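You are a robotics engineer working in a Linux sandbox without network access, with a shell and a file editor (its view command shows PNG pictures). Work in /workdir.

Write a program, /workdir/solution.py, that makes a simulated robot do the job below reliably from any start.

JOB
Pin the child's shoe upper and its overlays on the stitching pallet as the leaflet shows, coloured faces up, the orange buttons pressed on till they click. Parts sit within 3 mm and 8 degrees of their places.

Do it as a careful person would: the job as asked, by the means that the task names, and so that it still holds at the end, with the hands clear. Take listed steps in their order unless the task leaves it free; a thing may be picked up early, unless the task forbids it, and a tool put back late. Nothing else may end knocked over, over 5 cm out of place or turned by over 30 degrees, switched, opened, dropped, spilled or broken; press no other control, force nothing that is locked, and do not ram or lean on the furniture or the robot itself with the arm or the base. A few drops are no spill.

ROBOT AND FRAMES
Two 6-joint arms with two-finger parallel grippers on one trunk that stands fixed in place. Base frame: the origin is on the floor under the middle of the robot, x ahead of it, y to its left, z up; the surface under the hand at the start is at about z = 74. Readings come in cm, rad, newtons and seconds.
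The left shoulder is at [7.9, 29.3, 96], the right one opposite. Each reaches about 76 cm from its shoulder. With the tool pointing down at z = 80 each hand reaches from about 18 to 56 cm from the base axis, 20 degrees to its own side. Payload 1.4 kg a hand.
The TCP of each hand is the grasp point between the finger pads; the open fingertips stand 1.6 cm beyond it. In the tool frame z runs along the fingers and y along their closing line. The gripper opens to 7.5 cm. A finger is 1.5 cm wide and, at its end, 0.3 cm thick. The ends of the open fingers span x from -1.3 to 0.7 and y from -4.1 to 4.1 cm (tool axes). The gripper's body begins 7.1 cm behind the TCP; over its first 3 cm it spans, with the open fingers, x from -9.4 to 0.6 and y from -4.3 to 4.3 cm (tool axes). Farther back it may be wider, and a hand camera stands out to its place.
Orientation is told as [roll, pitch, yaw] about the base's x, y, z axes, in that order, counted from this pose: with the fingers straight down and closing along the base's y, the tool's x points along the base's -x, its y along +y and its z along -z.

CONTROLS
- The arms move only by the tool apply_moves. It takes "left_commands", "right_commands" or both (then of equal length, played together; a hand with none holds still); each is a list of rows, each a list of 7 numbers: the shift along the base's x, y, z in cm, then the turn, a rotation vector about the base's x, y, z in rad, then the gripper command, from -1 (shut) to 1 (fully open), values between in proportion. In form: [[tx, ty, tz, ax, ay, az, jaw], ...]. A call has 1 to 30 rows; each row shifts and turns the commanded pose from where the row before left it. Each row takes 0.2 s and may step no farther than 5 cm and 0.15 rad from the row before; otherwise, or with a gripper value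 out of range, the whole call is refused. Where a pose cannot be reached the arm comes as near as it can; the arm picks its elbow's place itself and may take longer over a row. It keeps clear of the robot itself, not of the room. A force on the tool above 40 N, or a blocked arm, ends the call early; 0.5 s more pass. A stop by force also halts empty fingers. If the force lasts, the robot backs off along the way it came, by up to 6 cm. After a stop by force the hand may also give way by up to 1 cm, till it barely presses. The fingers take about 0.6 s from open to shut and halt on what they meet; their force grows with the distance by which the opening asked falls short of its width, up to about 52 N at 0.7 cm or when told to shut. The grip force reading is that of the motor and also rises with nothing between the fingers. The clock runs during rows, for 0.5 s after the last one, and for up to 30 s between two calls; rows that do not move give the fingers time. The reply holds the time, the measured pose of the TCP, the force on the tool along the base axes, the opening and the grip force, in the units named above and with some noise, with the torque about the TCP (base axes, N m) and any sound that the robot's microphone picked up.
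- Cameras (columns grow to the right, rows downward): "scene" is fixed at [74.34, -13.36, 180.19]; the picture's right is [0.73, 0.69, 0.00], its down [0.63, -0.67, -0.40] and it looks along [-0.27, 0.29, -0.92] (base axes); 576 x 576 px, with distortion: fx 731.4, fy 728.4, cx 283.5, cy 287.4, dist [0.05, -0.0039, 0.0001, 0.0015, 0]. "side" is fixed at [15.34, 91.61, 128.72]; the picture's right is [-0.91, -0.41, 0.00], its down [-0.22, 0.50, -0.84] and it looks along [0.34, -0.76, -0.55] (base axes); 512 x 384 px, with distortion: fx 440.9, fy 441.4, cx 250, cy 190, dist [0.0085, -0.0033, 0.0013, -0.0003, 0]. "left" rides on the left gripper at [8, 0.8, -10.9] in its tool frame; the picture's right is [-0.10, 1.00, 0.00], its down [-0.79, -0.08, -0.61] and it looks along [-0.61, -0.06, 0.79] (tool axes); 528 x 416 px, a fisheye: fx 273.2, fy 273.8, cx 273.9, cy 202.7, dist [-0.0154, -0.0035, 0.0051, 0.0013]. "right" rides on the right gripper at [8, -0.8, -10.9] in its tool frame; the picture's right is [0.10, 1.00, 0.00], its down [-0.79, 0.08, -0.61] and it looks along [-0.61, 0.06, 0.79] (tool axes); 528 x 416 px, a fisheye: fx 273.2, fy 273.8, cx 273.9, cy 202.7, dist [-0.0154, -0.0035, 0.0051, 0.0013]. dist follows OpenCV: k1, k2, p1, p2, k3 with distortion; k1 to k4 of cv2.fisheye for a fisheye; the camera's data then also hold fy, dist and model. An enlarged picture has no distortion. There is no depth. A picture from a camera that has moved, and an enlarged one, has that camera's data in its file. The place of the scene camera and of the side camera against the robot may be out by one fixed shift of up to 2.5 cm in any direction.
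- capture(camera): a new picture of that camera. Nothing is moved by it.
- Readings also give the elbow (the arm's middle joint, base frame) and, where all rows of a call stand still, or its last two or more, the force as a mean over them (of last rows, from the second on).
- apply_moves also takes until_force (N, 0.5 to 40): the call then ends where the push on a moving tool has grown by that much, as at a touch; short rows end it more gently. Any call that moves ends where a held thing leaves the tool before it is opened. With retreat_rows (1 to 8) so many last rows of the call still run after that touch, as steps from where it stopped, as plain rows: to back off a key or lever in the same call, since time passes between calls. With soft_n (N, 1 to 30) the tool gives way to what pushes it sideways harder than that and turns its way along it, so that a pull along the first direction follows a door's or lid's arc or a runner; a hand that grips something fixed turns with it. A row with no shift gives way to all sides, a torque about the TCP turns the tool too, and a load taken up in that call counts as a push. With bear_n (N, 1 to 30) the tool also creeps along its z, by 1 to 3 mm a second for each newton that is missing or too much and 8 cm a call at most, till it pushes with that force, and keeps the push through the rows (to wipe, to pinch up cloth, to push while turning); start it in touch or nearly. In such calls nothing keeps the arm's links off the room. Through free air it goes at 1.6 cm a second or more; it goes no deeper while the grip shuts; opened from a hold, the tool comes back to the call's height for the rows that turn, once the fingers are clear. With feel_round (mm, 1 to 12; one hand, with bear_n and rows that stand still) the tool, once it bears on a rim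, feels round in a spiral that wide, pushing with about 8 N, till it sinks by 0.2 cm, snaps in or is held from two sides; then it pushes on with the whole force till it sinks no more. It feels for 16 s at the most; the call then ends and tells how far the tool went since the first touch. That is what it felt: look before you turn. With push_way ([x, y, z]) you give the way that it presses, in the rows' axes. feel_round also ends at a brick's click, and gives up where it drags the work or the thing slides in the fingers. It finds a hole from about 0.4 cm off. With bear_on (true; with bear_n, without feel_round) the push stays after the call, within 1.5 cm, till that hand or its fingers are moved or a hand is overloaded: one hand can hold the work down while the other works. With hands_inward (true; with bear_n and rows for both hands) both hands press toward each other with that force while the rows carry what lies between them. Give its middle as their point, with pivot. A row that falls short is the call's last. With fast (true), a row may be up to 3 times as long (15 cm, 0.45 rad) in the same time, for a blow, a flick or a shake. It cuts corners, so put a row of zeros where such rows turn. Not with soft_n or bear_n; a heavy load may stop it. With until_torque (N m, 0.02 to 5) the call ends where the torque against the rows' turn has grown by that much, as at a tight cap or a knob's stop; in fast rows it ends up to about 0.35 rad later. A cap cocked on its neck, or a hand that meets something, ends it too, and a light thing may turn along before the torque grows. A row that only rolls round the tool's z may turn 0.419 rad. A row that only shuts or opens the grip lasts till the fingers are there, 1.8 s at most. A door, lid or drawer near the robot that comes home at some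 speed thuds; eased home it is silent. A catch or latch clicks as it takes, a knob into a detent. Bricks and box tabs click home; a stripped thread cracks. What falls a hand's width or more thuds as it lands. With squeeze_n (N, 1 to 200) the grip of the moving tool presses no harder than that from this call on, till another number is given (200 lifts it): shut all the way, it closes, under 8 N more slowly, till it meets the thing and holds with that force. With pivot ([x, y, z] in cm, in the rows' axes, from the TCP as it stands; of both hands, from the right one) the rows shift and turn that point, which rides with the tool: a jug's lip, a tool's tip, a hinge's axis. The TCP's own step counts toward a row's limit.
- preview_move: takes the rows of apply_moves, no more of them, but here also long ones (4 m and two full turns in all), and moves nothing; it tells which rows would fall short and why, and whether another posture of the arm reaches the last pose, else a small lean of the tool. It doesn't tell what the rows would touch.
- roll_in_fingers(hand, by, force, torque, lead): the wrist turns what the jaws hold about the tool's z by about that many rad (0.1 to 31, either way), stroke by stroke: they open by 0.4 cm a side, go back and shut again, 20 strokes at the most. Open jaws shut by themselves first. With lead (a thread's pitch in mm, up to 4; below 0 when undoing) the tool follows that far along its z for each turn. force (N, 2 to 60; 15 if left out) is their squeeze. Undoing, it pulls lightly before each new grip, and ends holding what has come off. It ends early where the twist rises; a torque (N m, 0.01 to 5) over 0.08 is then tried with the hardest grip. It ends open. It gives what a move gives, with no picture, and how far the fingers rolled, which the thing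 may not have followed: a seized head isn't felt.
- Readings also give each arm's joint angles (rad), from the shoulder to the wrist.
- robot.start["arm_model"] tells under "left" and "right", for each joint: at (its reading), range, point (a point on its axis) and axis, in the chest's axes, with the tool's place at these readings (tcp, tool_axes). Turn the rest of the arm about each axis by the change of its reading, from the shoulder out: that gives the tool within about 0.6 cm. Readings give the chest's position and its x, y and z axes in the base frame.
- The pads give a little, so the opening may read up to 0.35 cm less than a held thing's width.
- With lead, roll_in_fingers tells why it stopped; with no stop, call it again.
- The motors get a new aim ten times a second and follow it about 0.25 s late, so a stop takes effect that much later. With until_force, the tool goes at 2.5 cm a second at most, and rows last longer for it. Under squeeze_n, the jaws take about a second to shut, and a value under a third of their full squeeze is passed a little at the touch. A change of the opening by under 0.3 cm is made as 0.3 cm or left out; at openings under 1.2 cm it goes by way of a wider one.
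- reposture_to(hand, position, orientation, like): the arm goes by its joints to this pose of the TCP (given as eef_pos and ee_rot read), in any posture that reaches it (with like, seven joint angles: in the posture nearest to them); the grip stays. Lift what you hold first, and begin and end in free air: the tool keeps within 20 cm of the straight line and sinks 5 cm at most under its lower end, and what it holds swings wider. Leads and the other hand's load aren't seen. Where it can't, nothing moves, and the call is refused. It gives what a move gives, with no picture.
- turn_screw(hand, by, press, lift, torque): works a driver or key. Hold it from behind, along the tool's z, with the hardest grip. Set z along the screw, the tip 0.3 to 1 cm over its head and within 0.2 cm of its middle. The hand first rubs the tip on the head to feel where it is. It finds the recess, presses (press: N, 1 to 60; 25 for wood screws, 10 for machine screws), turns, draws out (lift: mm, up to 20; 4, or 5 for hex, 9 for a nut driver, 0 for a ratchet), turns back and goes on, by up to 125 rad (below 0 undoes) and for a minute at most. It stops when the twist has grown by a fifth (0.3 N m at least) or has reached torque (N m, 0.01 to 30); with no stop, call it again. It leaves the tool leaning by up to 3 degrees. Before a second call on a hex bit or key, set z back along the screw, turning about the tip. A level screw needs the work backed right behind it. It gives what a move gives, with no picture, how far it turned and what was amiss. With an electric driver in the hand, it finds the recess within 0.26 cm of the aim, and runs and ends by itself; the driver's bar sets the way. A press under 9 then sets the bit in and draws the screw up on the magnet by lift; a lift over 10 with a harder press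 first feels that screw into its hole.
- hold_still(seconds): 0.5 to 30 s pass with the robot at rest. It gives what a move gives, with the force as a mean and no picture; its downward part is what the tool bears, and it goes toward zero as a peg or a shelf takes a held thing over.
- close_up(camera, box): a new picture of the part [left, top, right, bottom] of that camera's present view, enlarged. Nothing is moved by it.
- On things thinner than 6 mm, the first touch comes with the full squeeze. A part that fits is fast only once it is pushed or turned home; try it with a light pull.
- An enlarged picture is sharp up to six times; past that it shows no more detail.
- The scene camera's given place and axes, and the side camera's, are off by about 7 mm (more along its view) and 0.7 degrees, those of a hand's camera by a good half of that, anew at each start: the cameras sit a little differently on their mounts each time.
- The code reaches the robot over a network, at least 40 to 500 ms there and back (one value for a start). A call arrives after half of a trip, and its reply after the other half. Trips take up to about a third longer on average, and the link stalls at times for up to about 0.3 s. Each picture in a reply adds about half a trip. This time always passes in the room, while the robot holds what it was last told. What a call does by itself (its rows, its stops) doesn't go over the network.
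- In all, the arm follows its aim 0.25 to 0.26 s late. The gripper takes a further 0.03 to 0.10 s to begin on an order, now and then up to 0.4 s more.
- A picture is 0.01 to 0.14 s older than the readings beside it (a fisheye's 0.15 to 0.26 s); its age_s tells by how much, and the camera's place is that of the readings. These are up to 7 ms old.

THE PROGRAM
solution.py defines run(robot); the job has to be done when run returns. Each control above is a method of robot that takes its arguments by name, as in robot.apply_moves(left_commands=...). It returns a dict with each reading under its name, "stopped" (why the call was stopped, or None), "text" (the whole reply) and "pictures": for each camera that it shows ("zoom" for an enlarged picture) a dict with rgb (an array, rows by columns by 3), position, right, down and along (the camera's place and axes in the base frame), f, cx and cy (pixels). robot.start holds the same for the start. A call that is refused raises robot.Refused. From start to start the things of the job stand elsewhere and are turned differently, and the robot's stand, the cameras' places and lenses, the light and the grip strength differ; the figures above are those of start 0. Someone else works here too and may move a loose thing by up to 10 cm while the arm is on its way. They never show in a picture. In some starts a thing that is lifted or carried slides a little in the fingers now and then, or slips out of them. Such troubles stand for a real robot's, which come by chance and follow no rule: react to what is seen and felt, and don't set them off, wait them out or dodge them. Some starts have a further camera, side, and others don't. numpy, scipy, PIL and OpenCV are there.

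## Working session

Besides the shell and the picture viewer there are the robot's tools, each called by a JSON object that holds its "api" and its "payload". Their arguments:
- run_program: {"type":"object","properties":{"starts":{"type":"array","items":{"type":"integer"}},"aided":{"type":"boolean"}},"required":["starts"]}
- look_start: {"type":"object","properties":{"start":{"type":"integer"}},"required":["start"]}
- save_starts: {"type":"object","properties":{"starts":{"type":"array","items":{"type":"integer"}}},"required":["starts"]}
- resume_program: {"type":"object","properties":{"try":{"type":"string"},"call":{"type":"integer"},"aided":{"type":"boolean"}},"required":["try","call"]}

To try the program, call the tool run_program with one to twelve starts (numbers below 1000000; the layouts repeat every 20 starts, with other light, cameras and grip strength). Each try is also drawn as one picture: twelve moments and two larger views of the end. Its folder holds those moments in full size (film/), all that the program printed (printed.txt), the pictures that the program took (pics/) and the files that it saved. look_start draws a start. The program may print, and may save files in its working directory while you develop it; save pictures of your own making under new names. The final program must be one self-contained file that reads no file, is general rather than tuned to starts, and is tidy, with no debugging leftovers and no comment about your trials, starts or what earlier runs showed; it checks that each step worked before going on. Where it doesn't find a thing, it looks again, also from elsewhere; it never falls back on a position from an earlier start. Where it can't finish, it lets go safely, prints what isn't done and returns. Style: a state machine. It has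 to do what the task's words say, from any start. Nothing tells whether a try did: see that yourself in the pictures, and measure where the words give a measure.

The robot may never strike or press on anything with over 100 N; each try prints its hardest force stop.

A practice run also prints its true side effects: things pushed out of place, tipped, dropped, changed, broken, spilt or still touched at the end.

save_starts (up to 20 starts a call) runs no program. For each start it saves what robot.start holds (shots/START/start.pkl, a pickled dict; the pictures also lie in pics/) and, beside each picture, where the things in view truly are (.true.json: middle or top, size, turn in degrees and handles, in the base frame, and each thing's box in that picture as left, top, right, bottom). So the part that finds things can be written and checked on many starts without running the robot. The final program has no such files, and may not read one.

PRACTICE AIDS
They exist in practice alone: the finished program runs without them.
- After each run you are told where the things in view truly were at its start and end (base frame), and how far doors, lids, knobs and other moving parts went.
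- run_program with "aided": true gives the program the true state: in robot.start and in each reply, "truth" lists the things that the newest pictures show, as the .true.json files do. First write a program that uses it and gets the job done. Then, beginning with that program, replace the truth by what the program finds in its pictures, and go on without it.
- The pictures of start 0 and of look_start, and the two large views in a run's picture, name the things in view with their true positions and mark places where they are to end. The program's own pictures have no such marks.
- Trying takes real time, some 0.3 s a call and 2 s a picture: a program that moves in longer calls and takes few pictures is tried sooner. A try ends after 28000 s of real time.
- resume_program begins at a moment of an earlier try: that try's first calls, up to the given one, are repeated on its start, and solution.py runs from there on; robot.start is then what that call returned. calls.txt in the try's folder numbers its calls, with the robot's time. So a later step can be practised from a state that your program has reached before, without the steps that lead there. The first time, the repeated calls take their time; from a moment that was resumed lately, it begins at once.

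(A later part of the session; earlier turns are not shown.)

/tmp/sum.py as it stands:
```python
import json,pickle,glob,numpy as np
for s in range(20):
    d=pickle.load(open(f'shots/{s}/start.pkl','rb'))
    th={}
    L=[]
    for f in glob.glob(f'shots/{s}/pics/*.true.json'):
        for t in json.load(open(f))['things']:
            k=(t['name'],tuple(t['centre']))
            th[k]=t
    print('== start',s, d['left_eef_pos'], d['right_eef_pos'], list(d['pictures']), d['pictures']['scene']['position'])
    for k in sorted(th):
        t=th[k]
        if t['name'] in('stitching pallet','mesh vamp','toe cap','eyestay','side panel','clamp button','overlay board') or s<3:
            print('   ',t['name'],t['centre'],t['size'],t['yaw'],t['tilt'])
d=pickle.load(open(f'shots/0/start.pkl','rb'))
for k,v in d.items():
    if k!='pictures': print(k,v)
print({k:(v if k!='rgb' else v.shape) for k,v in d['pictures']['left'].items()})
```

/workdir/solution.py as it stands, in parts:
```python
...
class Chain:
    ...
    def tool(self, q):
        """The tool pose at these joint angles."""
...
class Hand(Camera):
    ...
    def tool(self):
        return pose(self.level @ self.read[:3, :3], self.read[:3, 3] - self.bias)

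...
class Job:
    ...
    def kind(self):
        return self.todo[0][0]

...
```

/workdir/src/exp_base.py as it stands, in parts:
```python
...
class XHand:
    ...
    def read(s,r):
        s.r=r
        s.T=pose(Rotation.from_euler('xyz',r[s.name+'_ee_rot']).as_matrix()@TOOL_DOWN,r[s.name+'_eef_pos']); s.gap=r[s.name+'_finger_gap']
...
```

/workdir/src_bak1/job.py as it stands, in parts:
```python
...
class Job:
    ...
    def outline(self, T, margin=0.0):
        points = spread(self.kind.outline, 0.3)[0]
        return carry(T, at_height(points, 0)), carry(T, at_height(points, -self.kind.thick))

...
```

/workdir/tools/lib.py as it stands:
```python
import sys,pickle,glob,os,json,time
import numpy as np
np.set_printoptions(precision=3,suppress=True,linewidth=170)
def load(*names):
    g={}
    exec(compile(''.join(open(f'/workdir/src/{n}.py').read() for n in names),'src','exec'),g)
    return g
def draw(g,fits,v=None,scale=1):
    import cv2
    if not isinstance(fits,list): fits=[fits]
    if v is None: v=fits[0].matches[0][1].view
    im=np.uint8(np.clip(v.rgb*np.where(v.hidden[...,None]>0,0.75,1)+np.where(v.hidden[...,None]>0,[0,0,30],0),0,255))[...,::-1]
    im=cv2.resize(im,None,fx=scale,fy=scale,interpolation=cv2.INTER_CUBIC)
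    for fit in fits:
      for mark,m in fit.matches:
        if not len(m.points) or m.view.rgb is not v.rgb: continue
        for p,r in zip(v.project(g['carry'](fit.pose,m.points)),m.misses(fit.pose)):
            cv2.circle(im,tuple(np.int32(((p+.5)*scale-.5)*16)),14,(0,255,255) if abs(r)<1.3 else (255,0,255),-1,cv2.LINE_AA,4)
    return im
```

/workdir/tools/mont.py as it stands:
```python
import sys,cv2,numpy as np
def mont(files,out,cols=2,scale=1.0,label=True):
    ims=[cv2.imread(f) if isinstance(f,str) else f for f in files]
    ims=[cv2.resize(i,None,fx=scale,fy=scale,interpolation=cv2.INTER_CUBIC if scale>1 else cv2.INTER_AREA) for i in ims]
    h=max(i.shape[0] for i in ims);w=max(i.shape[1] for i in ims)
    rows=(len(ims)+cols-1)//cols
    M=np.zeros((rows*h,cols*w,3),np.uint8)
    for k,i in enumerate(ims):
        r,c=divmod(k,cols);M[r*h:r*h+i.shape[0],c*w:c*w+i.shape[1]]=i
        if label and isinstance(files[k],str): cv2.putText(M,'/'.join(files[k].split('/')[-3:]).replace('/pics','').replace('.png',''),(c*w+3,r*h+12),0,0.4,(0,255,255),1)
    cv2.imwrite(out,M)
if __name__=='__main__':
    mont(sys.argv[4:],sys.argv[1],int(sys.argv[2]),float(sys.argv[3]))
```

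```bash
cd /workdir && cat tools/sum.py tools/tr.sh tools/pics.py tools/replay.py; python3 tools/sum.py runs/011_start115 runs/011_start116 runs/011_start112 | cut -c1-220
```

```text
# one line per cycle
import sys,re
for run in sys.argv[1:]:
    print('==',run); cur=''; n=0
    for l in open(f'/workdir/runs/{run}/trace.txt'):
        m=re.match(r'\s*(\d+)\s+([\d.]+) (.*)',l)
        if not m: continue
        c,t,x=m.groups(); x=x.strip()
        if x.startswith('move'):
            if cur: print(cur)
            w=x.split(); cur='%s %s'%(c,re.sub(r'\s+',' ',x[5:]).replace(' lean ','').replace('width','w').replace('cost','c').replace('True','').replace('False','REST'))
            cur=re.sub(r'(\d)\.\d+(?=[ \]])',lambda m:m.group(0)[:3],cur)
        elif x in('straddle','pinch','check_press','align','lower','press','release','lay','put_back','let_go','scan','finish','fetch','inspect','tamp','upend','push'): cur+=' '+x[:2].upper()+('' if x in('straddle','pinch','align','lower','release') else x[2].upper()); n=0
        elif x.startswith('miss') or x.startswith('off'): cur+='.'
        elif x.startswith('SHORT'): cur+='!'
        elif x.startswith('STOPPED'): cur+=' STOP@'+c
        elif x.startswith('PINNED'): cur+=' ok'
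        elif x.startswith('Traceback'): cur+=' CRASH'
    print(cur)
#!/bin/bash
# tr.sh RUN from to [grep]
awk -v a=$2 -v b=$3 '$1+0>=a && $1+0<=b && $2 ~ /^[0-9.]+$/ {$2=""; print}' /workdir/runs/$1/trace.txt | grep -E "${4:-.}" | sed 's/\[ /[/g; s/ \]/]/g' | cut -c1-170
from lib import *
import cv2
from mont import mont
st,log=pickle.load(open(f'runs/{sys.argv[1]}/rec.pkl','rb'))
base=int(open(f'runs/{sys.argv[1]}/trace.txt').read().split()[0])
ims=[]
for i in map(int,sys.argv[4:]):
    while not log[i-base-1][2].get('pictures'): i-=1
    im=cv2.imdecode(list(log[i-base-1][2]['pictures'].values())[0]['rgb'],1); cv2.putText(im,str(i),(4,18),0,.6,(0,255,255),2); ims.append(im)
mont(ims,'/tmp/m.png',int(sys.argv[2]),float(sys.argv[3]))
# replay.py RUN call [call..] : re-run the recorded try from the state before the first call, drawing the fits made at these calls
from lib import *
import cv2,base64
from mont import mont
run=sys.argv[1]; want=list(map(int,sys.argv[2:]))
g={}; exec(compile(open(os.environ.get('SRC',f'runs/{run}/solution.py')).read(),'solution.py','exec'),g)
st,log=pickle.load(open(f'runs/{run}/rec.pkl','rb')); states=pickle.load(open(f'runs/{run}/states.pkl','rb')); base=states[0][0]
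un=lambda r: dict(r,pictures={k:dict(p,rgb=cv2.imdecode(p['rgb'],1)[...,::-1].copy()) for k,p in r['pictures'].items()})
n0,name,blob=[s for s in states if s[0]<want[0]][-1]
class Stop(Exception): pass
class R:
    Refused=Stop
    def __init__(s): s.i=n0-base; s.start=un(log[s.i-1][2] if s.i else st)
    def __getattr__(s,name):
        def call(**k):
            if s.i+base>=want[-1]: raise g['Done']()
            n,_,r=log[s.i]; s.i+=1
            if n!=name: print('diverged at',s.i+base,n,name); raise g['Done']()
            return un(r)
        return call
ims=[]
def hook(l,f):
    if int(l.split()[0]) in want:
        print(l[:200])
        if f is not None and os.environ.get('W','') in l:
            for v in {id(m.view.rgb):m.view for _,m in f.matches}.values(): ims.append(draw(g,f,v))
g['DEV'].update(hook=hook,resume=(n0,name,base64.b64encode(blob)))
os.makedirs('/tmp/fk',exist_ok=True); os.chdir('/tmp/fk'); g['run'](R())
if ims: mont(ims,'/tmp/m.png',min(len(ims),int(os.environ.get('C',4))),float(os.environ.get('S',0.9)))
== runs/011_start115Traceback (most recent call last):
  File "/workdir/tools/sum.py", line 5, in <module>
    for l in open(f'/workdir/runs/{run}/trace.txt'):
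             ~~~~^^^^^^^^^^^^^^^^^^^^^^^^^^^^^^^^^^
FileNotFoundError: [Errno 2] No such file or directory: '/workdir/runs/runs/011_start115/trace.txt'
```

```bash
cd /workdir && python3 tools/sum.py 011_start115 011_start116 011_start112 011_start101| cut -c1-220
```

```text
== 011_start115
22 vamp left20 w 6.7 c 2.1 [54.3 37.0] -> [53.5 10.5]  ST. PI AL PUT LAY LET
79 vamp left28 w 6.7 c 3.2 [56.1 37. ] -> [53.5 10.5]  ST. PI AL. PUT LAY LET
136 vamp left20 w 6.8 c 3.0 [56.1 37.0] -> [53.5 10.5]  ST.. PI AL PUT LAY LET
191 vamp left28 w 6.8 c 3.3 [55.6 36.3] -> [53.5 10.5]  ST. PI AL PUT LAY LET
244 vamp left20 w 6.7 c 4.6 [55.6 36.3] -> [53.5 10.5]  ST. PI AL.... LO.. RE ok
301 toe cap right36 w 3.2 c 10.3 [ 60.3 -13.7] -> [46.3 11.1 ]  ST. PI AL... LO.. AL.. LO.. AL... LO.. RE ok
402 eyestay left28 w 1.8 c 4.5 [ 43.4 -14.2] -> [57.1 13.1]  ST. PI PUT LAY LET
445 eyestay left36 w 1.8 c 6.5 [ 43.4 -14.2] -> [56.6 7.5]  ST. PI AL... LO.. RE ok
495 eyestay left36 w 1.8 c 7.9 [ 48.4 -14.0] -> [57.1 13.1]  ST. PI AL... LO.. RE ok
548 side panel right20 w 4.2 c 10.0 [ 54.3 -18.4] -> [34.7 6. ] REST ST. PI LAY LET
582 side panel left20 w 4.2 c 3.0 [34.7 5.1] -> [58.8 16.7]  ST. PI AL... LO.. RE ok
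636 side panel right20 w 4.2 c 11.5 [54.0 -9.3] -> [34.2 4.4] REST ST. PI LAY LET
669 side panel left28 w 4.2 c 4.3 [34.3 3.4] -> [57.9 3.6]  ST. PI AL... LO.. RE ok
723 button left10 w 2.0 c 1.5 [34.0 -2.7] -> [46.3 11.1 ]  ST. PI AL.... LO.. AL... LO.. PRE RE ok
804 button left20 w 2.0 c 3.2 [ 33.4 -10.0] -> [58.8 17.8]  ST. PI AL... LO.. AL... LO.. AL.. LO.. AL.. LO.. PRE RE ok SCA
931 button left36 w 2.0 c 7.2 [38.4 29.8] -> [57.6 2.5]  ST. PI AL..... LO.. PRE RE ok FIN
== 011_start116
19 vamp left20 w 6.7 c 2.1 [44.2 39.3 ] -> [51.6 11.6]  ST.. PI AL..... LO.. RE ok
98 toe cap right36 w 3.2 c 10.1 [ 56.5 -12.3] -> [44.4 11.9]  ST. PI PUT LAY LET
139 toe cap right36 w 3.1 c 10.9 [ 56.6 -12.2] -> [44.4 11.9]  ST. PI AL..... LO.. AL...... LO.. AL.... LO.. AL...... LO.. AL..... LO.. PUT LAY LET
407 toe cap right36 w 3.2 c 11.7 [ 56.1 -11.8] -> [44.4 11.9]  ST. PI AL... LO.. AL.. LO.. AL... LO.. RE ok
511 eyestay left28 w 1.8 c 4.8 [ 39.4 -13.6] -> [55.1 14.3]  ST... PI PUT LAY LET
563 eyestay left36 w 1.8 c 6.6 [ 39.4 -13.6] -> [54.8 8.7]  ST. PI AL.... LO.. AL... LO.. AL.. LO.. AL.. LO.. AL.... LO.. RE ok
716 eyestay left36 w 1.8 c 8.1 [ 44.4 -13.2] -> [55.1 14.3]  ST.. PI PUT LAY LET
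765 eyestay right10 w 1.8 c 9.9 [ 44.5 -13.2] -> [35. 1.5] REST ST. PI LAY LET
802 eyestay left20 w 1.8 c 3.0 [35.4 0.6] -> [55.1 14.3]  ST.. PI AL... LO.. RE ok
861 side panel right20 w 4.2 c 10.3 [ 50.5 -17.1] -> [35.2 3.5 ] REST ST. PI LAY LET
898 side panel left28 w 4.2 c 3.4 [35.5 2.9] -> [56.7 18.0]  ST. PI AL... LO.. AL... LO.. RE ok
974 side panel right20 w 4.2 c 12.5 [49.7 -8.3] -> [35.2 3. ] REST ST. PI LAY LET
1007 side panel left28 w 4.2 c 5.5 [35.5 2.3] -> [56.2 4.9]  ST. PI AL... LO.. RE ok
1065 button left10 w 2.0 c 1.5 [35.6 19.2] -> [44.4 11.9]  ST. PI AL... LO.. AL... LO.. AL.... LO.. AL.. LO.. AL.. LO.. PRE RE ok
1220 button left28 w 2.0 c 3.6 [35.2 9.6] -> [56.6 19.1]  ST. PI AL.... LO.. AL.. LO.. AL... LO.. AL.. LO.. AL.... LO.. PUT LAY LET
1377 button left28 w 2.0 c 3.6 [35.2 9.6] -> [56.6 19.1]  ST. PI AL... LO.. AL.. LO.. PRE RE ok
1456 button left36 w 2.0 c 7.4 [36.8 23.6] -> [56.0 3.8 ]  ST. PI AL... LO.. PRE RE ok FIN
== 011_start112
20 vamp left10 w 6.8 c 9.0 [52.0 42.7] -> [52.0 42.7] REST ST. PI LAY LET
55 vamp left20 w 6.8 c 2.3 [53.1 42.5] -> [54.2 14.6]  ST.. PI AL.... LO.. RE ok
115 toe cap right28 w 3.2 c 17.6 [ 56.9 -12.1] -> [36. 2.2] REST ST. PI LAY LET
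151 toe cap left28 w 3.1 c 7.6 [35.9 2.0] -> [61.4 15.2 ]  ST. PI LET
178 toe cap left28 w 2.6 c 8.0 [37.3 1.7] -> [61.4 15.2 ]  ST. PI! STOP@195 LET
203 toe cap left36 w 3.1 c 8.9 [37.7 1.5 ] -> [61.4 15.2 ]  ST. PI LET
227 toe cap left20 w 2.6 c 9.3 [39.5 0.9] -> [61.4 15.2 ]  ST. PI! STOP@245 LET
255 toe cap left20 w 2.1 c 9.3 [39.5 1.1] -> [61.4 15.2 ]  ST. PI! STOP@275 LET
283 toe cap left28 w 3.1 c 9.4 [39.5 2.0] -> [61.4 15.2 ]  ST. PI! STOP@301 LET
310 toe cap left28 w 2.1 c 9.4 [40.3 1.6] -> [61.4 15.2 ]  ST. PI! STOP@328 LET
337 toe cap left28 w 2.6 c 9.8 [40.9 0.9] -> [61.4 15.2 ]  ST. PI! STOP@354 LET
364 toe cap left36 w 2.6 c 10.3 [41.3 1.1] -> [61.4 15.2 ]  ST.. PI! STOP@384 LET
393 toe cap left20 w 1.9 c 10.7 [42.3 0.3] -> [61.4 15.2]  ST.. PI LET
425 toe cap left36 w 3.1 c 10.9 [42.4 0.3] -> [61.4 15.2]  ST.. PI AL.... LO.. RE ok
489 eyestay left36 w 1.8 c 7.0 [ 41.0 -16.3] -> [50.7 17.1]  ST. PI AL... LO.. RE ok
541 eyestay right10 w 1.8 c 8.7 [ 46.1 -16.1] -> [31. -5.] REST ST. PI LAY LET
577 eyestay left20 w 1.8 c 1.9 [30.7 -6. ] -> [51.1 11.5]  ST.. PI AL... LO.. RE ok
631 side panel right28 w 4.2 c 3.8 [ 51.8 -20.3 ] -> [49.9 7.7]  ST. PI AL... LO.. RE ok
676 side panel right20 w 4.2 c 8.4 [ 51.5 -11.4] -> [33.0 8.7] REST ST. PI LAY LET
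710 side panel left10 w 4.2 c 1.5 [33.2 8.6] -> [48.9 20.8 ]  ST. PI AL... LO.. RE ok
754 button left0 w 2.0 c 1.6 [32.7 23.3] -> [49. 21.9]  ST LET
772 button left10 w 2.0 c 1.6 [31.4 15.7] -> [48.9 21.9 ]  ST. PI AL.... LO.. PRE RE ok
831 button left20 w 2.0 c 2.3 [37.5 20.3] -> [50.2 6.6]  ST.. PI AL... LO.. PRE RE ok
887 button left28 w 2.0 c 4.0 [37.6 29.5] -> [61.4 15.2]  ST.. PI AL... LO.. AL.. LO.. PRE RE ok FIN
== 011_start101
19 vamp left20 w 6.7 c 2.2 [45.7 32.6] -> [49.9 4.3 ]  ST.. PI AL... LO.. RE ok
66 toe cap right36 w 3.2 c 8.7 [ 55.5 -18.7] -> [42.8 4.0]  ST. PI AL... LO.. AL.. LO.. AL.. LO.. RE ok
147 eyestay left36 w 1.8 c 6.8 [ 38.8 -18.3] -> [53.2 7.2]  ST. PI AL... LO.. RE ok
200 eyestay right36 w 1.8 c 8.9 [ 43.8 -18.4] -> [53.4 1.6 ]  ST. PI AL... LO.. AL.. LO.. AL... LO.. RE ok
295 side panel right36 w 4.2 c 9.7 [ 49.1 -22.8] -> [55.0 -2.1]  ST. PI AL.... LO.. AL... LO.. RE ok
375 side panel right20 w 4.2 c 10.6 [ 49.6 -14.1] -> [33.5 4.7] REST ST. PI LAY LET
415 side panel left20 w 4.2 c 3.2 [33.8 4.5] -> [54.6 11.0]  ST. PI AL... LO.. AL.. LO.. AL... LO.. AL... LO.. AL... LO.. RE ok
541 button left0 w 2.0 c 1.6 [32.3 25.5] -> [42.8 4.0]  ST. PI AL... LO.. PRE RE ok
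602 button left20 w 2.0 c 2.9 [34.2 -6.6] -> [54.4 12.0]  ST. PI AL.... LO.. PRE RE ok
670 button left36 w 2.0 c 7.0 [34.5 -0.3] -> [54.9 -3.2]  ST.. PI AL.. LO.. PRE RE ok FIN
```

```bash
cd /workdir && tools/tr.sh 011_start115 22 80 | cut -c1-160; echo; tools/tr.sh 011_start116 1085 1220 "miss|force|lower|lift|steer|align" | cut -c1-120
```

```text
22  pallet [52.27 12.12 74.96] [(83, 84), (20, 22), (196, 196)] doubt 0.012
22  bias [-1.17 1.44 -0.] [-0.46 -0.57 0.]
22  plan
22  move vamp left lean 20 width 6.76 cost 2.1 [54.37 37.09] -> [53.56 10.58] True
22  reach
27  spot vamp [54.82 36.88 76.] -82 0.95 0.97
27  straddle
31  part [54.81 36.97 75.99] tilt [-0. 0.4] moved [-0.01 0.09 -0.01] [(166, 172)] doubt 0.009
31  off [0. -0.11 1.38] 0.001
33  at grip [0.08 -0.07 -0.08] [-2.6, -0.7, 0.7]
33  pinch
34  gap 6.65 width 6.76
38  check_grip
40  part [54.46 36.83 78.09] tilt [0.5 0.6] moved [0.07 -0.08 -0.02] [(141, 144)] doubt 0.010
40  overhang 0.26
40  bring
42  align
44  part [53.55 10.63 78.83] tilt [0.1 0.1] moved [-0. 0. 0.] [(141, 144)] doubt 0.010
44  pallet [53.57 10.13 74.99] [(50, 63), (0, 0), (2, 26)] doubt 0.299
48  part [53.04 9.99 78.83] tilt [-0. 0.1] moved [0. -0. 0.] [(140, 144)] doubt 0.010
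48  pallet [53.55 10.2 75.] [(46, 64), (0, 0), (0, 15)] doubt 0.359
52  part [52.55 9.53 79.81] tilt [0. 0.] moved [0. -0. 0.] [(142, 144)] doubt 0.010
52  pallet [53.96 10.19 75.] [(67, 70), (0, 0), (0, 0)] doubt 0.189
56  part [51.97 9.09 80.71] tilt [0.1 -0.1] moved [0. -0. -0.] [(140, 144)] doubt 0.010
56  pallet [53.98 10.26 74.97] [(71, 72), (0, 0), (0, 0)] doubt 0.177
56  put_back
59  lay
64  part [54.97 37.05 79.06] tilt [-0.4 0.1] moved [0.04 0.01 -0.] [(142, 144)] doubt 0.010
64  pallet [55.41 10.55 75.36] [(63, 65), (2, 4), (71, 73)] doubt 0.089
67  set_down
69  laid [-0.16 0.12 0.28] [-2.6, -1.2, 0.7]
69  let_go
73  survey
78  scene pallet [53.56 10.57 73.22] 0.85
79  spot vamp [56.14 37. 76.32] -87 0.78 0.77
79  plan
79  move vamp left lean 28 width 6.76 cost 3.2 [56.14 37.] -> [53.56 10.57] True
79  reach

1085  align
1087  miss [0.14 -0.05] mean [0.14 -0.05] z 3.87 3.87
1091  miss [0.14 -0.02] mean [0.14 -0.02] z 2.21 2.21
1094  steer [-0.15 0.09 -0.09] 0.17
1096  steer [-0.04 0.08 0.03] 0.09
1099  steer [-0. -0.02 -0.08] 0.02
1101  miss [0.01 0.] mean [0.01 0.] z 1.57 1.57
1101  lower
1101  miss [0.01 0.] mean [0.01 0.] z 1.57 1.57
1103  force [-2.6, 0.0, 3.8]
1105  miss [-0.03 0.04] mean [-0.03 0.04] z 1.48 1.48
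1105  lift_off
1108  align
1110  miss [-0.24 -0.31] mean [-0.24 -0.31] z 2.9 2.9
1114  miss [-0.14 -0.] mean [-0.14 -0.] z 2.23 2.23
1117  steer [-0.01 0.11 -0.12] 0.11
1119  steer [-0.02 0.02 0.02] 0.03
1121  miss [-0.01 -0.] mean [-0.01 -0.] z 1.65 1.65
1121  lower
1121  miss [-0.01 -0.] mean [-0.01 -0.] z 1.65 1.65
1123  force [-2.7, 1.0, 3.2]
1125  miss [0.01 0.06] mean [0.01 0.06] z 1.48 1.48
1125  lift_off
1127  align
1129  miss [-0.23 -0.4] mean [-0.23 -0.4] z 2.74 2.74
1131  steer [0. -0.15 0.02] 0.15
1133  steer [-0.06 -0.05 -0.05] 0.08
1135  steer [0.07 -0.08 0.11] 0.11
1138  steer [-0.01 0.07 -0.07] 0.07
1140  miss [0.05 -0.03] mean [0.05 -0.03] z 1.61 1.61
1142  steer [0.05 0.06 -0.01] 0.08
1144  steer [0.08 0.05 0.05] 0.09
1147  steer [0.03 -0.12 -0.09] 0.13
1149  steer [0.08 -0.02 -0.04] 0.08
1151  miss [0.17 0.1] mean [0.17 0.1] z 1.63 1.63
1153  steer [0.11 -0.02 0.03] 0.11
1155  steer [-0.05 0.07 -0.08] 0.08
1157  steer [-0.1 0.02 -0.06] 0.10
1159  steer [-0.01 0.06 -0.12] 0.06
1161  miss [0.05 -0.] mean [0.05 -0.] z 1.49 1.49
1161  lower
1161  miss [0.05 -0.] mean [0.05 -0.] z 1.49 1.49
1163  force [-2.9, 0.5, 3.8]
1165  miss [0.08 0.08] mean [0.08 0.08] z 1.47 1.47
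1165  lift_off
1168  align
1170  miss [-0.11 -0.46] mean [-0.11 -0.46] z 2.63 2.63
1173  steer [0. 0.06 -0.11] 0.06
1175  steer [0.01 0.01 -0.12] 0.01
1177  miss [-0.15 0.13] mean [-0.15 0.13] z 1.55 1.55
1177  lower
1177  miss [-0.15 0.13] mean [-0.15 0.13] z 1.55 1.55
1179  force [-2.9, 1.2, 1.6]
1181  miss [-0.14 0.18] mean [-0.14 0.18] z 1.48 1.48
1181  lift_off
1184  align
1186  miss [-0.36 -0.22] mean [-0.36 -0.22] z 2.54 2.54
1189  steer [0.18 0.04 0.15] 0.18
1192  steer [-0.07 0.06 -0.01] 0.09
1194  steer [0.03 0.01 0.14] 0.03
1196  miss [-0.05 -0.09] mean [-0.05 -0.09] z 1.79 1.79
1196  lower
1196  miss [-0.05 -0.09] mean [-0.05 -0.09] z 1.79 1.79
1199  force [-2.9, 1.3, 1.7]
1201  miss [-0.08 -0.09] mean [-0.08 -0.09] z 0.83 0.83
```

```bash
cd /workdir && tools/tr.sh 011_start116 1098 1106 | cut -c1-170; S=0.95 C=2 python3 tools/replay.py 011_start116 1101
```

```text
1099  steer [-0. -0.02 -0.08] 0.02
1101  part [44.47 11.94 77.86] tilt [-0.2 -0.1] moved [-0.01 0. 0.] [(83, 84)] doubt 0.015
1101  pallet [51.65 11.65 74.98] [(75, 78), (9, 12), (58, 83)] doubt 0.014
1101  miss [0.01 0.] mean [0.01 0.] z 1.57 1.57
1101  lower
1101  miss [0.01 0.] mean [0.01 0.] z 1.57 1.57
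1103  force [-2.6, 0.0, 3.8]
1105  part [44.49 11.98 77.76] tilt [0. -0.1] moved [0. 0. 0.] [(83, 84)] doubt 0.015
1105  pallet [51.64 11.67 74.97] [(75, 78), (6, 12), (59, 81)] doubt 0.015
1105  miss [-0.03 0.04] mean [-0.03 0.04] z 1.48 1.48
1105  lift_off
1101 1502.8  part [44.47 11.94 77.86] tilt [-0.1 -0.1] moved [-0.01  0.    0.  ] [(83, 84)] doubt 0.015
1101 1502.8  pallet [51.65 11.65 74.99] [(75, 78), (9, 12), (62, 83)] doubt 0.014
1101 1502.8  miss [0.01 0.  ] mean [0.01 0.  ] z 1.57 1.57
1101 1502.8 lower
1101 1502.8  miss [0.01 0.  ] mean [0.01 0.  ] z 1.57 1.57
```

View /tmp/m.png

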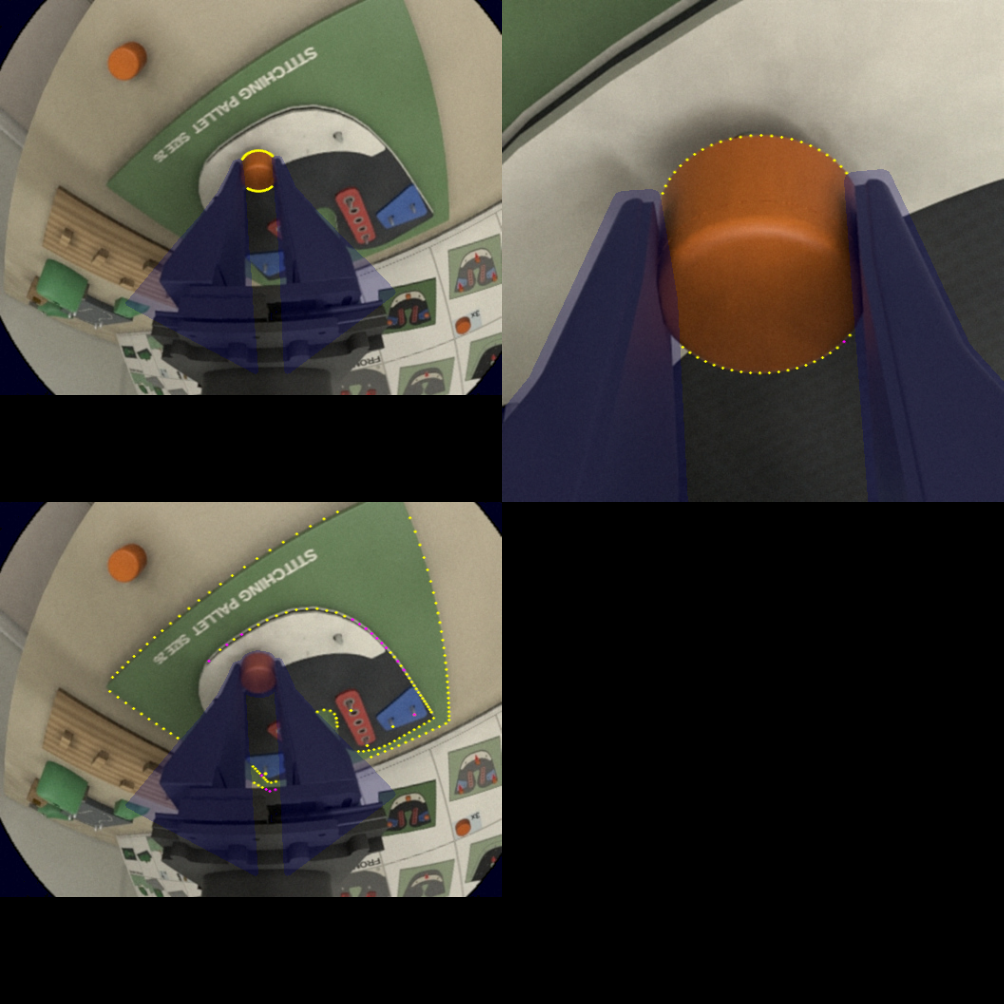

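```bash
cd /workdir && cat tools/lib.py && cat > tools/low.py <<'EOF'
# every lowering: kind, lean, miss and height afterwards, ray direction in the pallet frame
from lib import *
import re,zlib,io
for run in sys.argv[1:]:
    g={}; exec(compile(open(f'runs/{run}/solution.py').read(),'solution.py','exec'),g)
    st,log=pickle.load(open(f'runs/{run}/rec.pkl','rb')); states=pickle.load(open(f'runs/{run}/states.pkl','rb'))
    class R: start={}
    for (n0,a,_),(n1,b,blob) in zip(states,states[1:]):
        if a!='lower': continue
        j=g['load_job'](blob,R)
        if j.held is None: continue
        h=j.hand; P=g['inverse'](j.pallet); T=P@h.tool@j.held
        holes=g['carry'](T,j.kind.holes); miss=(holes-g['carry'](j.target,j.kind.holes))[:,:2]
        ray=g['unit'](holes.mean(0)-(P@h.camera)[:3,3]); u=g['unit'](ray[:2]); v=np.array([-u[1],u[0]])
        f=np.array(h.force)
        print(run[-3:],n0,j.kind.name[:6].ljust(6),h.name[0],'%2d'%j.hold.lean,'ray %2.0f'%np.degrees(np.arccos(-ray[2])),'along',(miss@u).round(2) if len(miss)<4 else (miss@u).mean().round(2),'side',(miss@v).round(2) if len(miss)<4 else (miss@v).mean().round(2),'z',(holes[:,2]-1.39).round(2) if len(miss)<4 else (holes[:,2]-1.39).mean().round(2),'IN' if b!='lift_off' else 'X')
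EOF
python3 tools/low.py 011_start{100,101,102,103,111,112,115,116} | sort -k3,3 -k1,1 -k2,2n -s | grep -v vamp | sed 's/\[ /[/g; s/ \+\]/]/g; s/  */ /g'
```

```text
import sys,pickle,glob,os,json,time
import numpy as np
np.set_printoptions(precision=3,suppress=True,linewidth=170)
def load(*names):
    g={}
    exec(compile(''.join(open(f'/workdir/src/{n}.py').read() for n in names),'src','exec'),g)
    return g
def draw(g,fits,v=None,scale=1):
    import cv2
    if not isinstance(fits,list): fits=[fits]
    if v is None: v=fits[0].matches[0][1].view
    im=np.uint8(np.clip(v.rgb*np.where(v.hidden[...,None]>0,0.75,1)+np.where(v.hidden[...,None]>0,[0,0,30],0),0,255))[...,::-1]
    im=cv2.resize(im,None,fx=scale,fy=scale,interpolation=cv2.INTER_CUBIC)
    for fit in fits:
      for mark,m in fit.matches:
        if not len(m.points) or m.view.rgb is not v.rgb: continue
        for p,r in zip(v.project(g['carry'](fit.pose,m.points)),m.misses(fit.pose)):
            cv2.circle(im,tuple(np.int32(((p+.5)*scale-.5)*16)),14,(0,255,255) if abs(r)<1.3 else (255,0,255),-1,cv2.LINE_AA,4)
    return im
101 575 button l 0 ray 30 along [0.06] side [-0.03] z [-0.31] IN
101 643 button l 20 ray 52 along [-0.19] side [0.11] z [-0.37] IN
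101 702 button l 36 ray 66 along [-0.07] side [-0.] z [-0.57] IN
112 808 button l 10 ray 39 along [-0.04] side [0.] z [-0.61] IN
112 863 button l 20 ray 49 along [0.29] side [-0.2] z [-0.85] IN
112 922 button l 28 ray 58 along [0.33] side [0.03] z [0.14] X
112 941 button l 28 ray 58 along [-0.06] side [0.03] z [-0.57] IN
115 759 button l 10 ray 41 along [0.04] side [-0.05] z [0.09] X
115 777 button l 10 ray 41 along [-0.12] side [-0.02] z [-0.57] IN
115 836 button l 20 ray 51 along [0.13] side [0.09] z [0.11] X
115 863 button l 20 ray 51 along [0.13] side [0.06] z [0.11] X
115 884 button l 20 ray 52 along [0.15] side [0.12] z [0.1] X
115 899 button l 20 ray 52 along [-0.11] side [0.07] z [-0.56] IN
115 972 button l 36 ray 66 along [-0.09] side [0.04] z [-0.42] IN
116 1101 button l 10 ray 40 along [0.02] side [0.05] z [0.09] X
116 1121 button l 10 ray 40 along [0.05] side [0.03] z [0.09] X
116 1161 button l 10 ray 40 along [0.11] side [-0.02] z [0.08] X
116 1177 button l 10 ray 40 along [0.06] side [0.22] z [0.09] X
116 1196 button l 10 ray 40 along [-0.12] side [0.02] z [-0.56] IN
116 1264 button l 28 ray 59 along [0.17] side [0.21] z [0.1] X
116 1276 button l 28 ray 59 along [0.13] side [0.13] z [0.09] X
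116 1302 button l 28 ray 60 along [0.17] side [0.02] z [0.1] X
116 1317 button l 28 ray 60 along [0.14] side [0.29] z [0.08] X
116 1346 button l 28 ray 60 along [0.12] side [0.06] z [0.09] X
116 1414 button l 28 ray 58 along [0.11] side [0.19] z [0.09] X
116 1430 button l 28 ray 57 along [-0.17] side [0.05] z [-0.55] IN
116 1486 button l 36 ray 66 along [-0.14] side [0.04] z [-0.55] IN
100 158 eyesta l 10 ray 43 along [-0.01 -0.01] side [0.07 0.04] z [-0.52 -0.53] IN
100 207 eyesta l 10 ray 44 along [0.01 0.01] side [0.05 0.08] z [-0.37 -0.35] IN
101 185 eyesta l 36 ray 66 along [-0.16 -0.16] side [0.02 0.01] z [-0.57 -0.52] IN
101 241 eyesta r 36 ray 68 along [0.04 0.04] side [0.08 0.07] z [-0.15 -0.14] X
101 255 eyesta r 36 ray 68 along [-0.05 -0.05] side [0.01 0.05] z [-0.14 -0.14] X
101 278 eyesta r 36 ray 68 along [-0. -0.] side [-0.11 -0.1] z [-0.55 -0.56] IN
102 647 eyesta l 10 ray 40 along [-0.02 -0.01] side [0.08 0.06] z [-0.32 -0.3] IN
111 267 eyesta l 20 ray 52 along [-0.02 -0.02] side [0.03 0.02] z [-0.49 -0.47] IN
112 526 eyesta l 36 ray 67 along [-0.09 -0.09] side [0.04 0.04] z [-0.56 -0.53] IN
112 615 eyesta l 20 ray 51 along [0.04 0.04] side [0.07 0.08] z [-0.66 -0.62] IN
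115 480 eyesta l 36 ray 67 along [0. 0.01] side [0.08 0.05] z [-0.45 -0.44] IN
115 532 eyesta l 36 ray 67 along [-0.06 -0.06] side [0.08 0.07] z [-0.5 -0.49] IN
116 618 eyesta l 36 ray 67 along [-0.06 -0.05] side [0.09 0.06] z [-0.17 -0.15] X
116 637 eyesta l 36 ray 67 along [-0.08 -0.07] side [0.07 0.04] z [-0.17 -0.15] X
116 653 eyesta l 36 ray 68 along [0.19 0.19] side [-0.26 -0.26] z [0.17 0.13] X
116 669 eyesta l 36 ray 68 along [0.43 0.43] side [0.02 0.03] z [0.18 0.13] X
116 701 eyesta l 36 ray 68 along [-0.07 -0.07] side [0.08 0.06] z [-0.36 -0.37] IN
116 844 eyesta l 20 ray 51 along [-0.07 -0.07] side [0.04 0.06] z [-0.6 -0.56] IN
100 301 side p l 28 ray 59 along [-0.07 -0.06] side [0.07 0.07] z [-0.6 -0.61] IN
101 333 side p r 36 ray 68 along [0.22 0.26] side [0.14 0.14] z [0.16 0.13] X
101 355 side p r 36 ray 67 along [-0.26 -0.26] side [-0.01 -0.01] z [-0.64 -0.63] IN
101 446 side p l 20 ray 52 along [-0.1 -0.08] side [0.01 0.01] z [-0.14 -0.15] X
101 464 side p l 20 ray 52 along [0.08 0.06] side [0.04 0.04] z [0.2 0.22] X
101 481 side p l 20 ray 52 along [-0.08 -0.09] side [-0.08 -0.08] z [-0.11 -0.1] X
101 501 side p l 20 ray 52 along [0.21 0.21] side [0.06 0.06] z [0.21 0.22] X
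101 523 side p l 20 ray 52 along [-0.09 -0.08] side [0.08 0.08] z [-0.63 -0.62] IN
112 660 side p r 28 ray 59 along [-0.13 -0.13] side [0.02 0.02] z [-0.55 -0.55] IN
112 737 side p l 10 ray 40 along [-0.04 -0.04] side [0.04 0.04] z [-0.63 -0.62] IN
115 619 side p l 20 ray 51 along [-0.03 -0.02] side [-0. -0.] z [-0.42 -0.41] IN
115 701 side p l 28 ray 59 along [-0.04 -0.04] side [0.07 0.07] z [-0.65 -0.65] IN
116 938 side p l 28 ray 59 along [0.18 0.18] side [-0.01 -0.01] z [0.13 0.13] X
116 960 side p l 28 ray 59 along [-0.09 -0.09] side [0.1 0.1] z [-0.42 -0.41] IN
116 1046 side p l 28 ray 58 along [-0.03 -0.04] side [0.06 0.06] z [-0.33 -0.33] IN
100 111 toe ca l 36 ray 65 along [-0.06 -0.07 -0.07] side [0.03 0.02 0.05] z [-0.43 -0.41 -0.47] IN
101 100 toe ca r 36 ray 64 along [-0.09 -0.09 -0.09] side [-0.06 -0.06 -0.06] z [-0.1 -0.13 -0.09] X
101 112 toe ca r 36 ray 65 along [-0.11 -0.11 -0.11] side [0.01 0.01 0.01] z [-0.17 -0.17 -0.17] X
101 130 toe ca r 36 ray 65 along [-0.21 -0.21 -0.22] side [0. -0.03 0.03] z [-0.58 -0.59 -0.57] IN
102 274 toe ca l 20 ray 50 along [-0.08 -0.09 -0.09] side [0.04 0.01 0.06] z [-0.57 -0.54 -0.6] IN
111 212 toe ca l 20 ray 52 along [-0.06 -0.06 -0.05] side [0.05 0.08 0.02] z [-0.71 -0.73 -0.7] IN
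112 472 toe ca l 36 ray 69 along [-0.34 -0.31 -0.33] side [0.02 0.05 -0.02] z [-0.69 -0.82 -0.63] IN
115 337 toe ca r 36 ray 64 along [0.19 0.19 0.19] side [-0.04 -0.04 -0.05] z [0.15 0.16 0.14] X
115 350 toe ca r 36 ray 64 along [0.2 0.2 0.2] side [-0.11 -0.12 -0.1] z [0.15 0.16 0.14] X
115 383 toe ca r 36 ray 64 along [-0.15 -0.15 -0.15] side [-0.09 -0.08 -0.09] z [-0.5 -0.51 -0.49] IN
116 188 toe ca r 36 ray 65 along [0.28 0.28 0.28] side [0.07 0.07 0.06] z [-0.01 -0.02 0.01] X
116 243 toe ca r 36 ray 66 along [-0.69 -0.69 -0.69] side [-0.49 -0.49 -0.49] z [0.13 0.13 0.09] X
116 284 toe ca r 36 ray 66 along [-0.44 -0.44 -0.44] side [-0.32 -0.31 -0.32] z [0.13 0.15 0.13] X
116 330 toe ca r 36 ray 67 along [-0.34 -0.34 -0.34] side [-0.47 -0.48 -0.46] z [0.1 0.13 0.07] X
116 380 toe ca r 36 ray 67 along [0.3 0.31 0.3] side [0.11 0.1 0.11] z [0.09 0.13 0.08] X
116 439 toe ca r 36 ray 68 along [-0.04 -0.04 -0.04] side [-0.02 -0.01 -0.03] z [0.07 0.07 0.07] X
116 457 toe ca r 36 ray 68 along [0.33 0.33 0.32] side [-0.11 -0.12 -0.1] z [0.12 0.16 0.12] X
116 492 toe ca r 36 ray 68 along [0.16 0.16 0.16] side [0.15 0.15 0.16] z [-0.51 -0.5 -0.51] IN
```

```bash
cd /workdir && for r in 100 101 102 111 112 115 116; do echo -n "$r: "; grep -B1 PINNED runs/011_start$r/trace.txt | grep -A1 " seat " | grep -v '^--' | paste - - | sed -E 's/.*seat \[([^]]*)\] ([0-9.-]+) ([0-9.-]+).*PINNED (...).*/\4[\1]/' | tr -s ' ' | tr '\n' ' '; echo; done; cat shots/0/pics/000_scene.true.json 2>/dev/null | python3 -c "
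import json,sys
for t in json.load(sys.stdin) if True else []: print(t)" | cut -c1-250 | head -30
```

```text
100: vam[-0.08 0.05 -0.05] toe[-0.06 -0.05 0.12] eye[-0.06 -0. 0.12] eye[-0.05 -0.04 0.06] sid[-0. -0.04 0.07] 
101: vam[-0.04 0.02 -0.02] toe[-0.25 -0.06 -0.07] eye[-0.06 -0.01 0.13] eye[0.07 0.1 0.05] sid[-0.02 -0.05 0.04] sid[-0.08 -0.03 0.1 ] 
102: vam[-0.08 -0.05 -0.06] toe[-0.08 0.02 0.11] eye[-0.06 0.01 0.13] 
111: vam[ 0.05 0.01 -0.02] toe[ 0.04 -0.06 0.1 ] eye[-0.03 -0.15 0.1 ] 
112: vam[-0.04 -0.06 -0. ] toe[0.22 0.02 0.12] eye[ 0.05 -0.01 0.08] eye[ 0.07 -0.04 0.07] sid[ 0.04 -0.11 -0.04] sid[0.05 0.02 0.06] 
115: vam[ 0.09 0. -0.03] toe[ 0.13 -0.05 0.07] eye[-0. 0.03 0.09] eye[-0.04 -0.01 0.1 ] sid[-0. -0. 0.06] sid[-0.06 -0.01 0.07] 
116: vam[ 0.01 -0.02 -0.03] toe[ 0.11 -0.03 0.08] eye[-0.08 -0.13 0.09] eye[-0.07 -0.06 0.11] sid[-0.08 -0.05 0.07] sid[-0.08 -0.05 0.09] 
time_s
things
```

```bash
cd /workdir && python3 -c "
import json
for t in json.load(open('shots/0/pics/000_scene.true.json'))['things']: print({k:v for k,v in t.items() if k!='box'})" | cut -c1-200 | head -30; ls runs/011_start101; grep -v '^ ' runs/011_start101/printed.txt | head -5
```

```text
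{'name': 'stitching pallet', 'centre': [46.1, 23.2, 75.2], 'size': [23.6, 23.6, 2.4], 'yaw': -90.0, 'tilt': 0, 'foot_top_z': [74.0, 76.4]}
{'name': 'mesh vamp', 'centre': [49.4, 48.4, 75.9], 'size': [19.6, 18.5, 0.4], 'yaw': -96.0, 'tilt': 0, 'foot_top_z': [75.7, 76.1]}
{'name': 'toe cap', 'centre': [58.6, -0.8, 75.7], 'size': [14.2, 5.9, 0.2], 'yaw': -91.0, 'tilt': 0, 'foot_top_z': [75.6, 75.8]}
{'name': 'eyestay', 'centre': [45.3, -0.6, 75.7], 'size': [1.8, 8.2, 0.2], 'yaw': -1.0, 'tilt': 0, 'foot_top_z': [75.6, 75.8]}
{'name': 'side panel', 'centre': [51.1, 3.7, 75.7], 'size': [4.2, 5.1, 0.2], 'yaw': 89.0, 'tilt': 0, 'foot_top_z': [75.6, 75.8]}
{'name': 'eyestay', 'centre': [40.3, -0.5, 75.7], 'size': [1.8, 8.2, 0.2], 'yaw': -1.0, 'tilt': 0, 'foot_top_z': [75.6, 75.8]}
{'name': 'side panel', 'centre': [50.9, -5.1, 75.7], 'size': [4.2, 5.1, 0.2], 'yaw': -91.0, 'tilt': 0, 'foot_top_z': [75.6, 75.8]}
{'name': 'clamp button', 'centre': [36.3, 49.6, 74.6], 'size': [2.0, 2.0, 1.3], 'yaw': 86.0, 'tilt': 0, 'foot_top_z': [74.0, 75.3]}
{'name': 'clamp button', 'centre': [33.6, 0.9, 74.6], 'size': [2.0, 2.0, 1.3], 'yaw': -170.0, 'tilt': 0, 'foot_top_z': [74.0, 75.3]}
{'name': 'clamp button', 'centre': [32.4, 6.6, 74.6], 'size': [2.0, 2.0, 1.3], 'yaw': -66.0, 'tilt': 0, 'foot_top_z': [74.0, 75.3]}
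{'name': 'thumb screw', 'centre': [38.0, -41.8, 77.3], 'size': [2.6, 2.6, 5.0], 'yaw': -90.0, 'tilt': 0, 'foot_top_z': [74.8, 79.8]}
{'name': 'last thimble', 'centre': [38.0, -36.2, 77.3], 'size': [2.1, 2.0, 3.5], 'yaw': -90.0, 'tilt': 0, 'foot_top_z': [75.6, 79.1]}
{'name': 'parts block', 'centre': [38.0, -39.0, 76.1], 'size': [11.0, 4.4, 4.2], 'yaw': -90.0, 'tilt': 0, 'foot_top_z': [74.0, 78.2]}
{'name': 'last forepart', 'centre': [45.5, -59.2, 76.2], 'size': [8.3, 14.0, 4.3], 'yaw': -86.0, 'tilt': 0, 'foot_top_z': [74.0, 78.3]}
{'name': 'overlay board', 'centre': [49.8, -0.7, 74.8], 'size': [17.0, 25.0, 1.6], 'yaw': -91.0, 'tilt': 0, 'foot_top_z': [74.0, 75.6]}
{'name': 'last stand', 'centre': [52.5, -39.0, 75.7], 'size': [12.0, 26.0, 3.4], 'yaw': -180.0, 'tilt': 0, 'foot_top_z': [74.0, 77.4]}
calls.txt
film
film.png
pics
printed.txt
rec.pkl
solution.py
states.pkl
trace.txt
```

```bash
cd /workdir && cat > tools/bias.py <<'EOF'
# vision (part relative to pallet) against the truth, at the start of each lower
from lib import *
import re,zlib,io,collections
NAME={'vamp':'mesh vamp','button':'clamp button'}
out=collections.defaultdict(list)
for run in sys.argv[1:]:
    g={}; exec(compile(open(f'runs/{run}/solution.py').read(),'solution.py','exec'),g)
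    st,log=pickle.load(open(f'runs/{run}/rec.pkl','rb')); states=pickle.load(open(f'runs/{run}/states.pkl','rb'))
    class R: start={}
    for n1,b,blob in states:
        if b not in('lower','lift_off'): continue
        j=g['load_job'](blob,R)
        if j.held is None: continue
        tr=log[n1-2][2].get('truth')
        if isinstance(tr,dict): tr=tr['things']
        if not tr: continue
        pal=[t for t in tr if t['name']=='stitching pallet']; 
        h=j.hand; P=g['inverse'](j.pallet); T=P@h.tool@j.held; k=j.kind
        c=g['carry'](T,[*(k.outline.min(0)+k.outline.max(0))/2,-k.thick/2])
        if not pal: continue
        pal=pal[0]; yaw=np.radians(pal['yaw']); PT=g['flat_pose'](*pal['centre'][:2],75,yaw)
        cs=[g['carry'](g['inverse'](PT),t['centre']) for t in tr if t['name']==NAME.get(k.name,k.name)]
        if not cs: continue
        e=min((c-x for x in cs),key=np.linalg.norm)
        if np.linalg.norm(e)>1: print('far',run,n1,k.name,e); continue
        ray=g['unit'](c-(P@h.camera)[:3,3]); u=g['unit'](ray[:2]); v=np.array([-u[1],u[0]])
        out[k.name,j.hold.lean,h.name].append([np.degrees(np.arccos(-ray[2])),e[:2]@u,e[:2]@v,e[2],int(run[-3:])])
for k,v in sorted(out.items()):
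    v=np.array(v); print(k,len(v),'ray %.0f'%v[:,0].mean(),'along side z',v[:,1:4].mean(0).round(2),'sd',v[:,1:4].std(0).round(2),set(v[:,4].astype(int).tolist()))
EOF
python3 tools/bias.py 011_start{100,101,102,103,111,112,115,116}
```

```text
('button', 0, 'left') 1 ray 31 along side z [-0.04 -0.06  0.02] sd [0. 0. 0.] {101}
('button', 10, 'left') 13 ray 42 along side z [-0.13 -0.01  0.1 ] sd [0.03 0.09 0.04] {112, 115, 116}
('button', 20, 'left') 9 ray 54 along side z [-0.16  0.05  0.12] sd [0.03 0.04 0.04] {112, 115, 101}
('button', 28, 'left') 16 ray 61 along side z [-0.21  0.07  0.07] sd [0.07 0.1  0.04] {112, 116}
('button', 36, 'left') 3 ray 68 along side z [-0.03  0.05  0.04] sd [0.08 0.01 0.02] {115, 116, 101}
('eyestay', 10, 'left') 3 ray 43 along side z [-0.08 -0.    0.16] sd [0.02 0.02 0.02] {100, 102}
('eyestay', 20, 'left') 3 ray 52 along side z [-0.06  0.06  0.1 ] sd [0.03 0.03 0.03] {112, 116, 111}
('eyestay', 36, 'left') 13 ray 68 along side z [-0.12  0.01  0.11] sd [0.04 0.03 0.04] {112, 115, 116, 101}
('eyestay', 36, 'right') 5 ray 68 along side z [-0.03 -0.02  0.11] sd [0.05 0.04 0.03] {101}
('side panel', 10, 'left') 1 ray 41 along side z [0.02 0.1  0.13] sd [0. 0. 0.] {112}
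('side panel', 20, 'left') 10 ray 52 along side z [-0.14  0.03  0.16] sd [0.04 0.02 0.04] {115, 101}
('side panel', 28, 'left') 6 ray 60 along side z [-0.11  0.06  0.09] sd [0.05 0.07 0.03] {116, 115, 100}
('side panel', 28, 'right') 1 ray 60 along side z [-0.18  0.08  0.06] sd [0. 0. 0.] {112}
('side panel', 36, 'right') 3 ray 68 along side z [-0.16 -0.06  0.11] sd [0.02 0.02 0.02] {101}
('toe cap', 20, 'left') 2 ray 51 along side z [-0.02 -0.07  0.17] sd [0.04 0.01 0.04] {102, 111}
('toe cap', 36, 'left') 2 ray 68 along side z [-0.17  0.    0.11] sd [0.04 0.07 0.03] {112, 100}
('toe cap', 36, 'right') 25 ray 66 along side z [-0.07  0.06  0.07] sd [0.26 0.17 0.07] {115, 116, 101}
('vamp', 10, 'left') 2 ray 41 along side z [-0.03  0.02  0.02] sd [0.01 0.02 0.02] {100, 102}
('vamp', 20, 'left') 6 ray 53 along side z [ 0.02 -0.02  0.01] sd [0.02 0.04 0.02] {101, 103, 111, 112, 115, 116}
```

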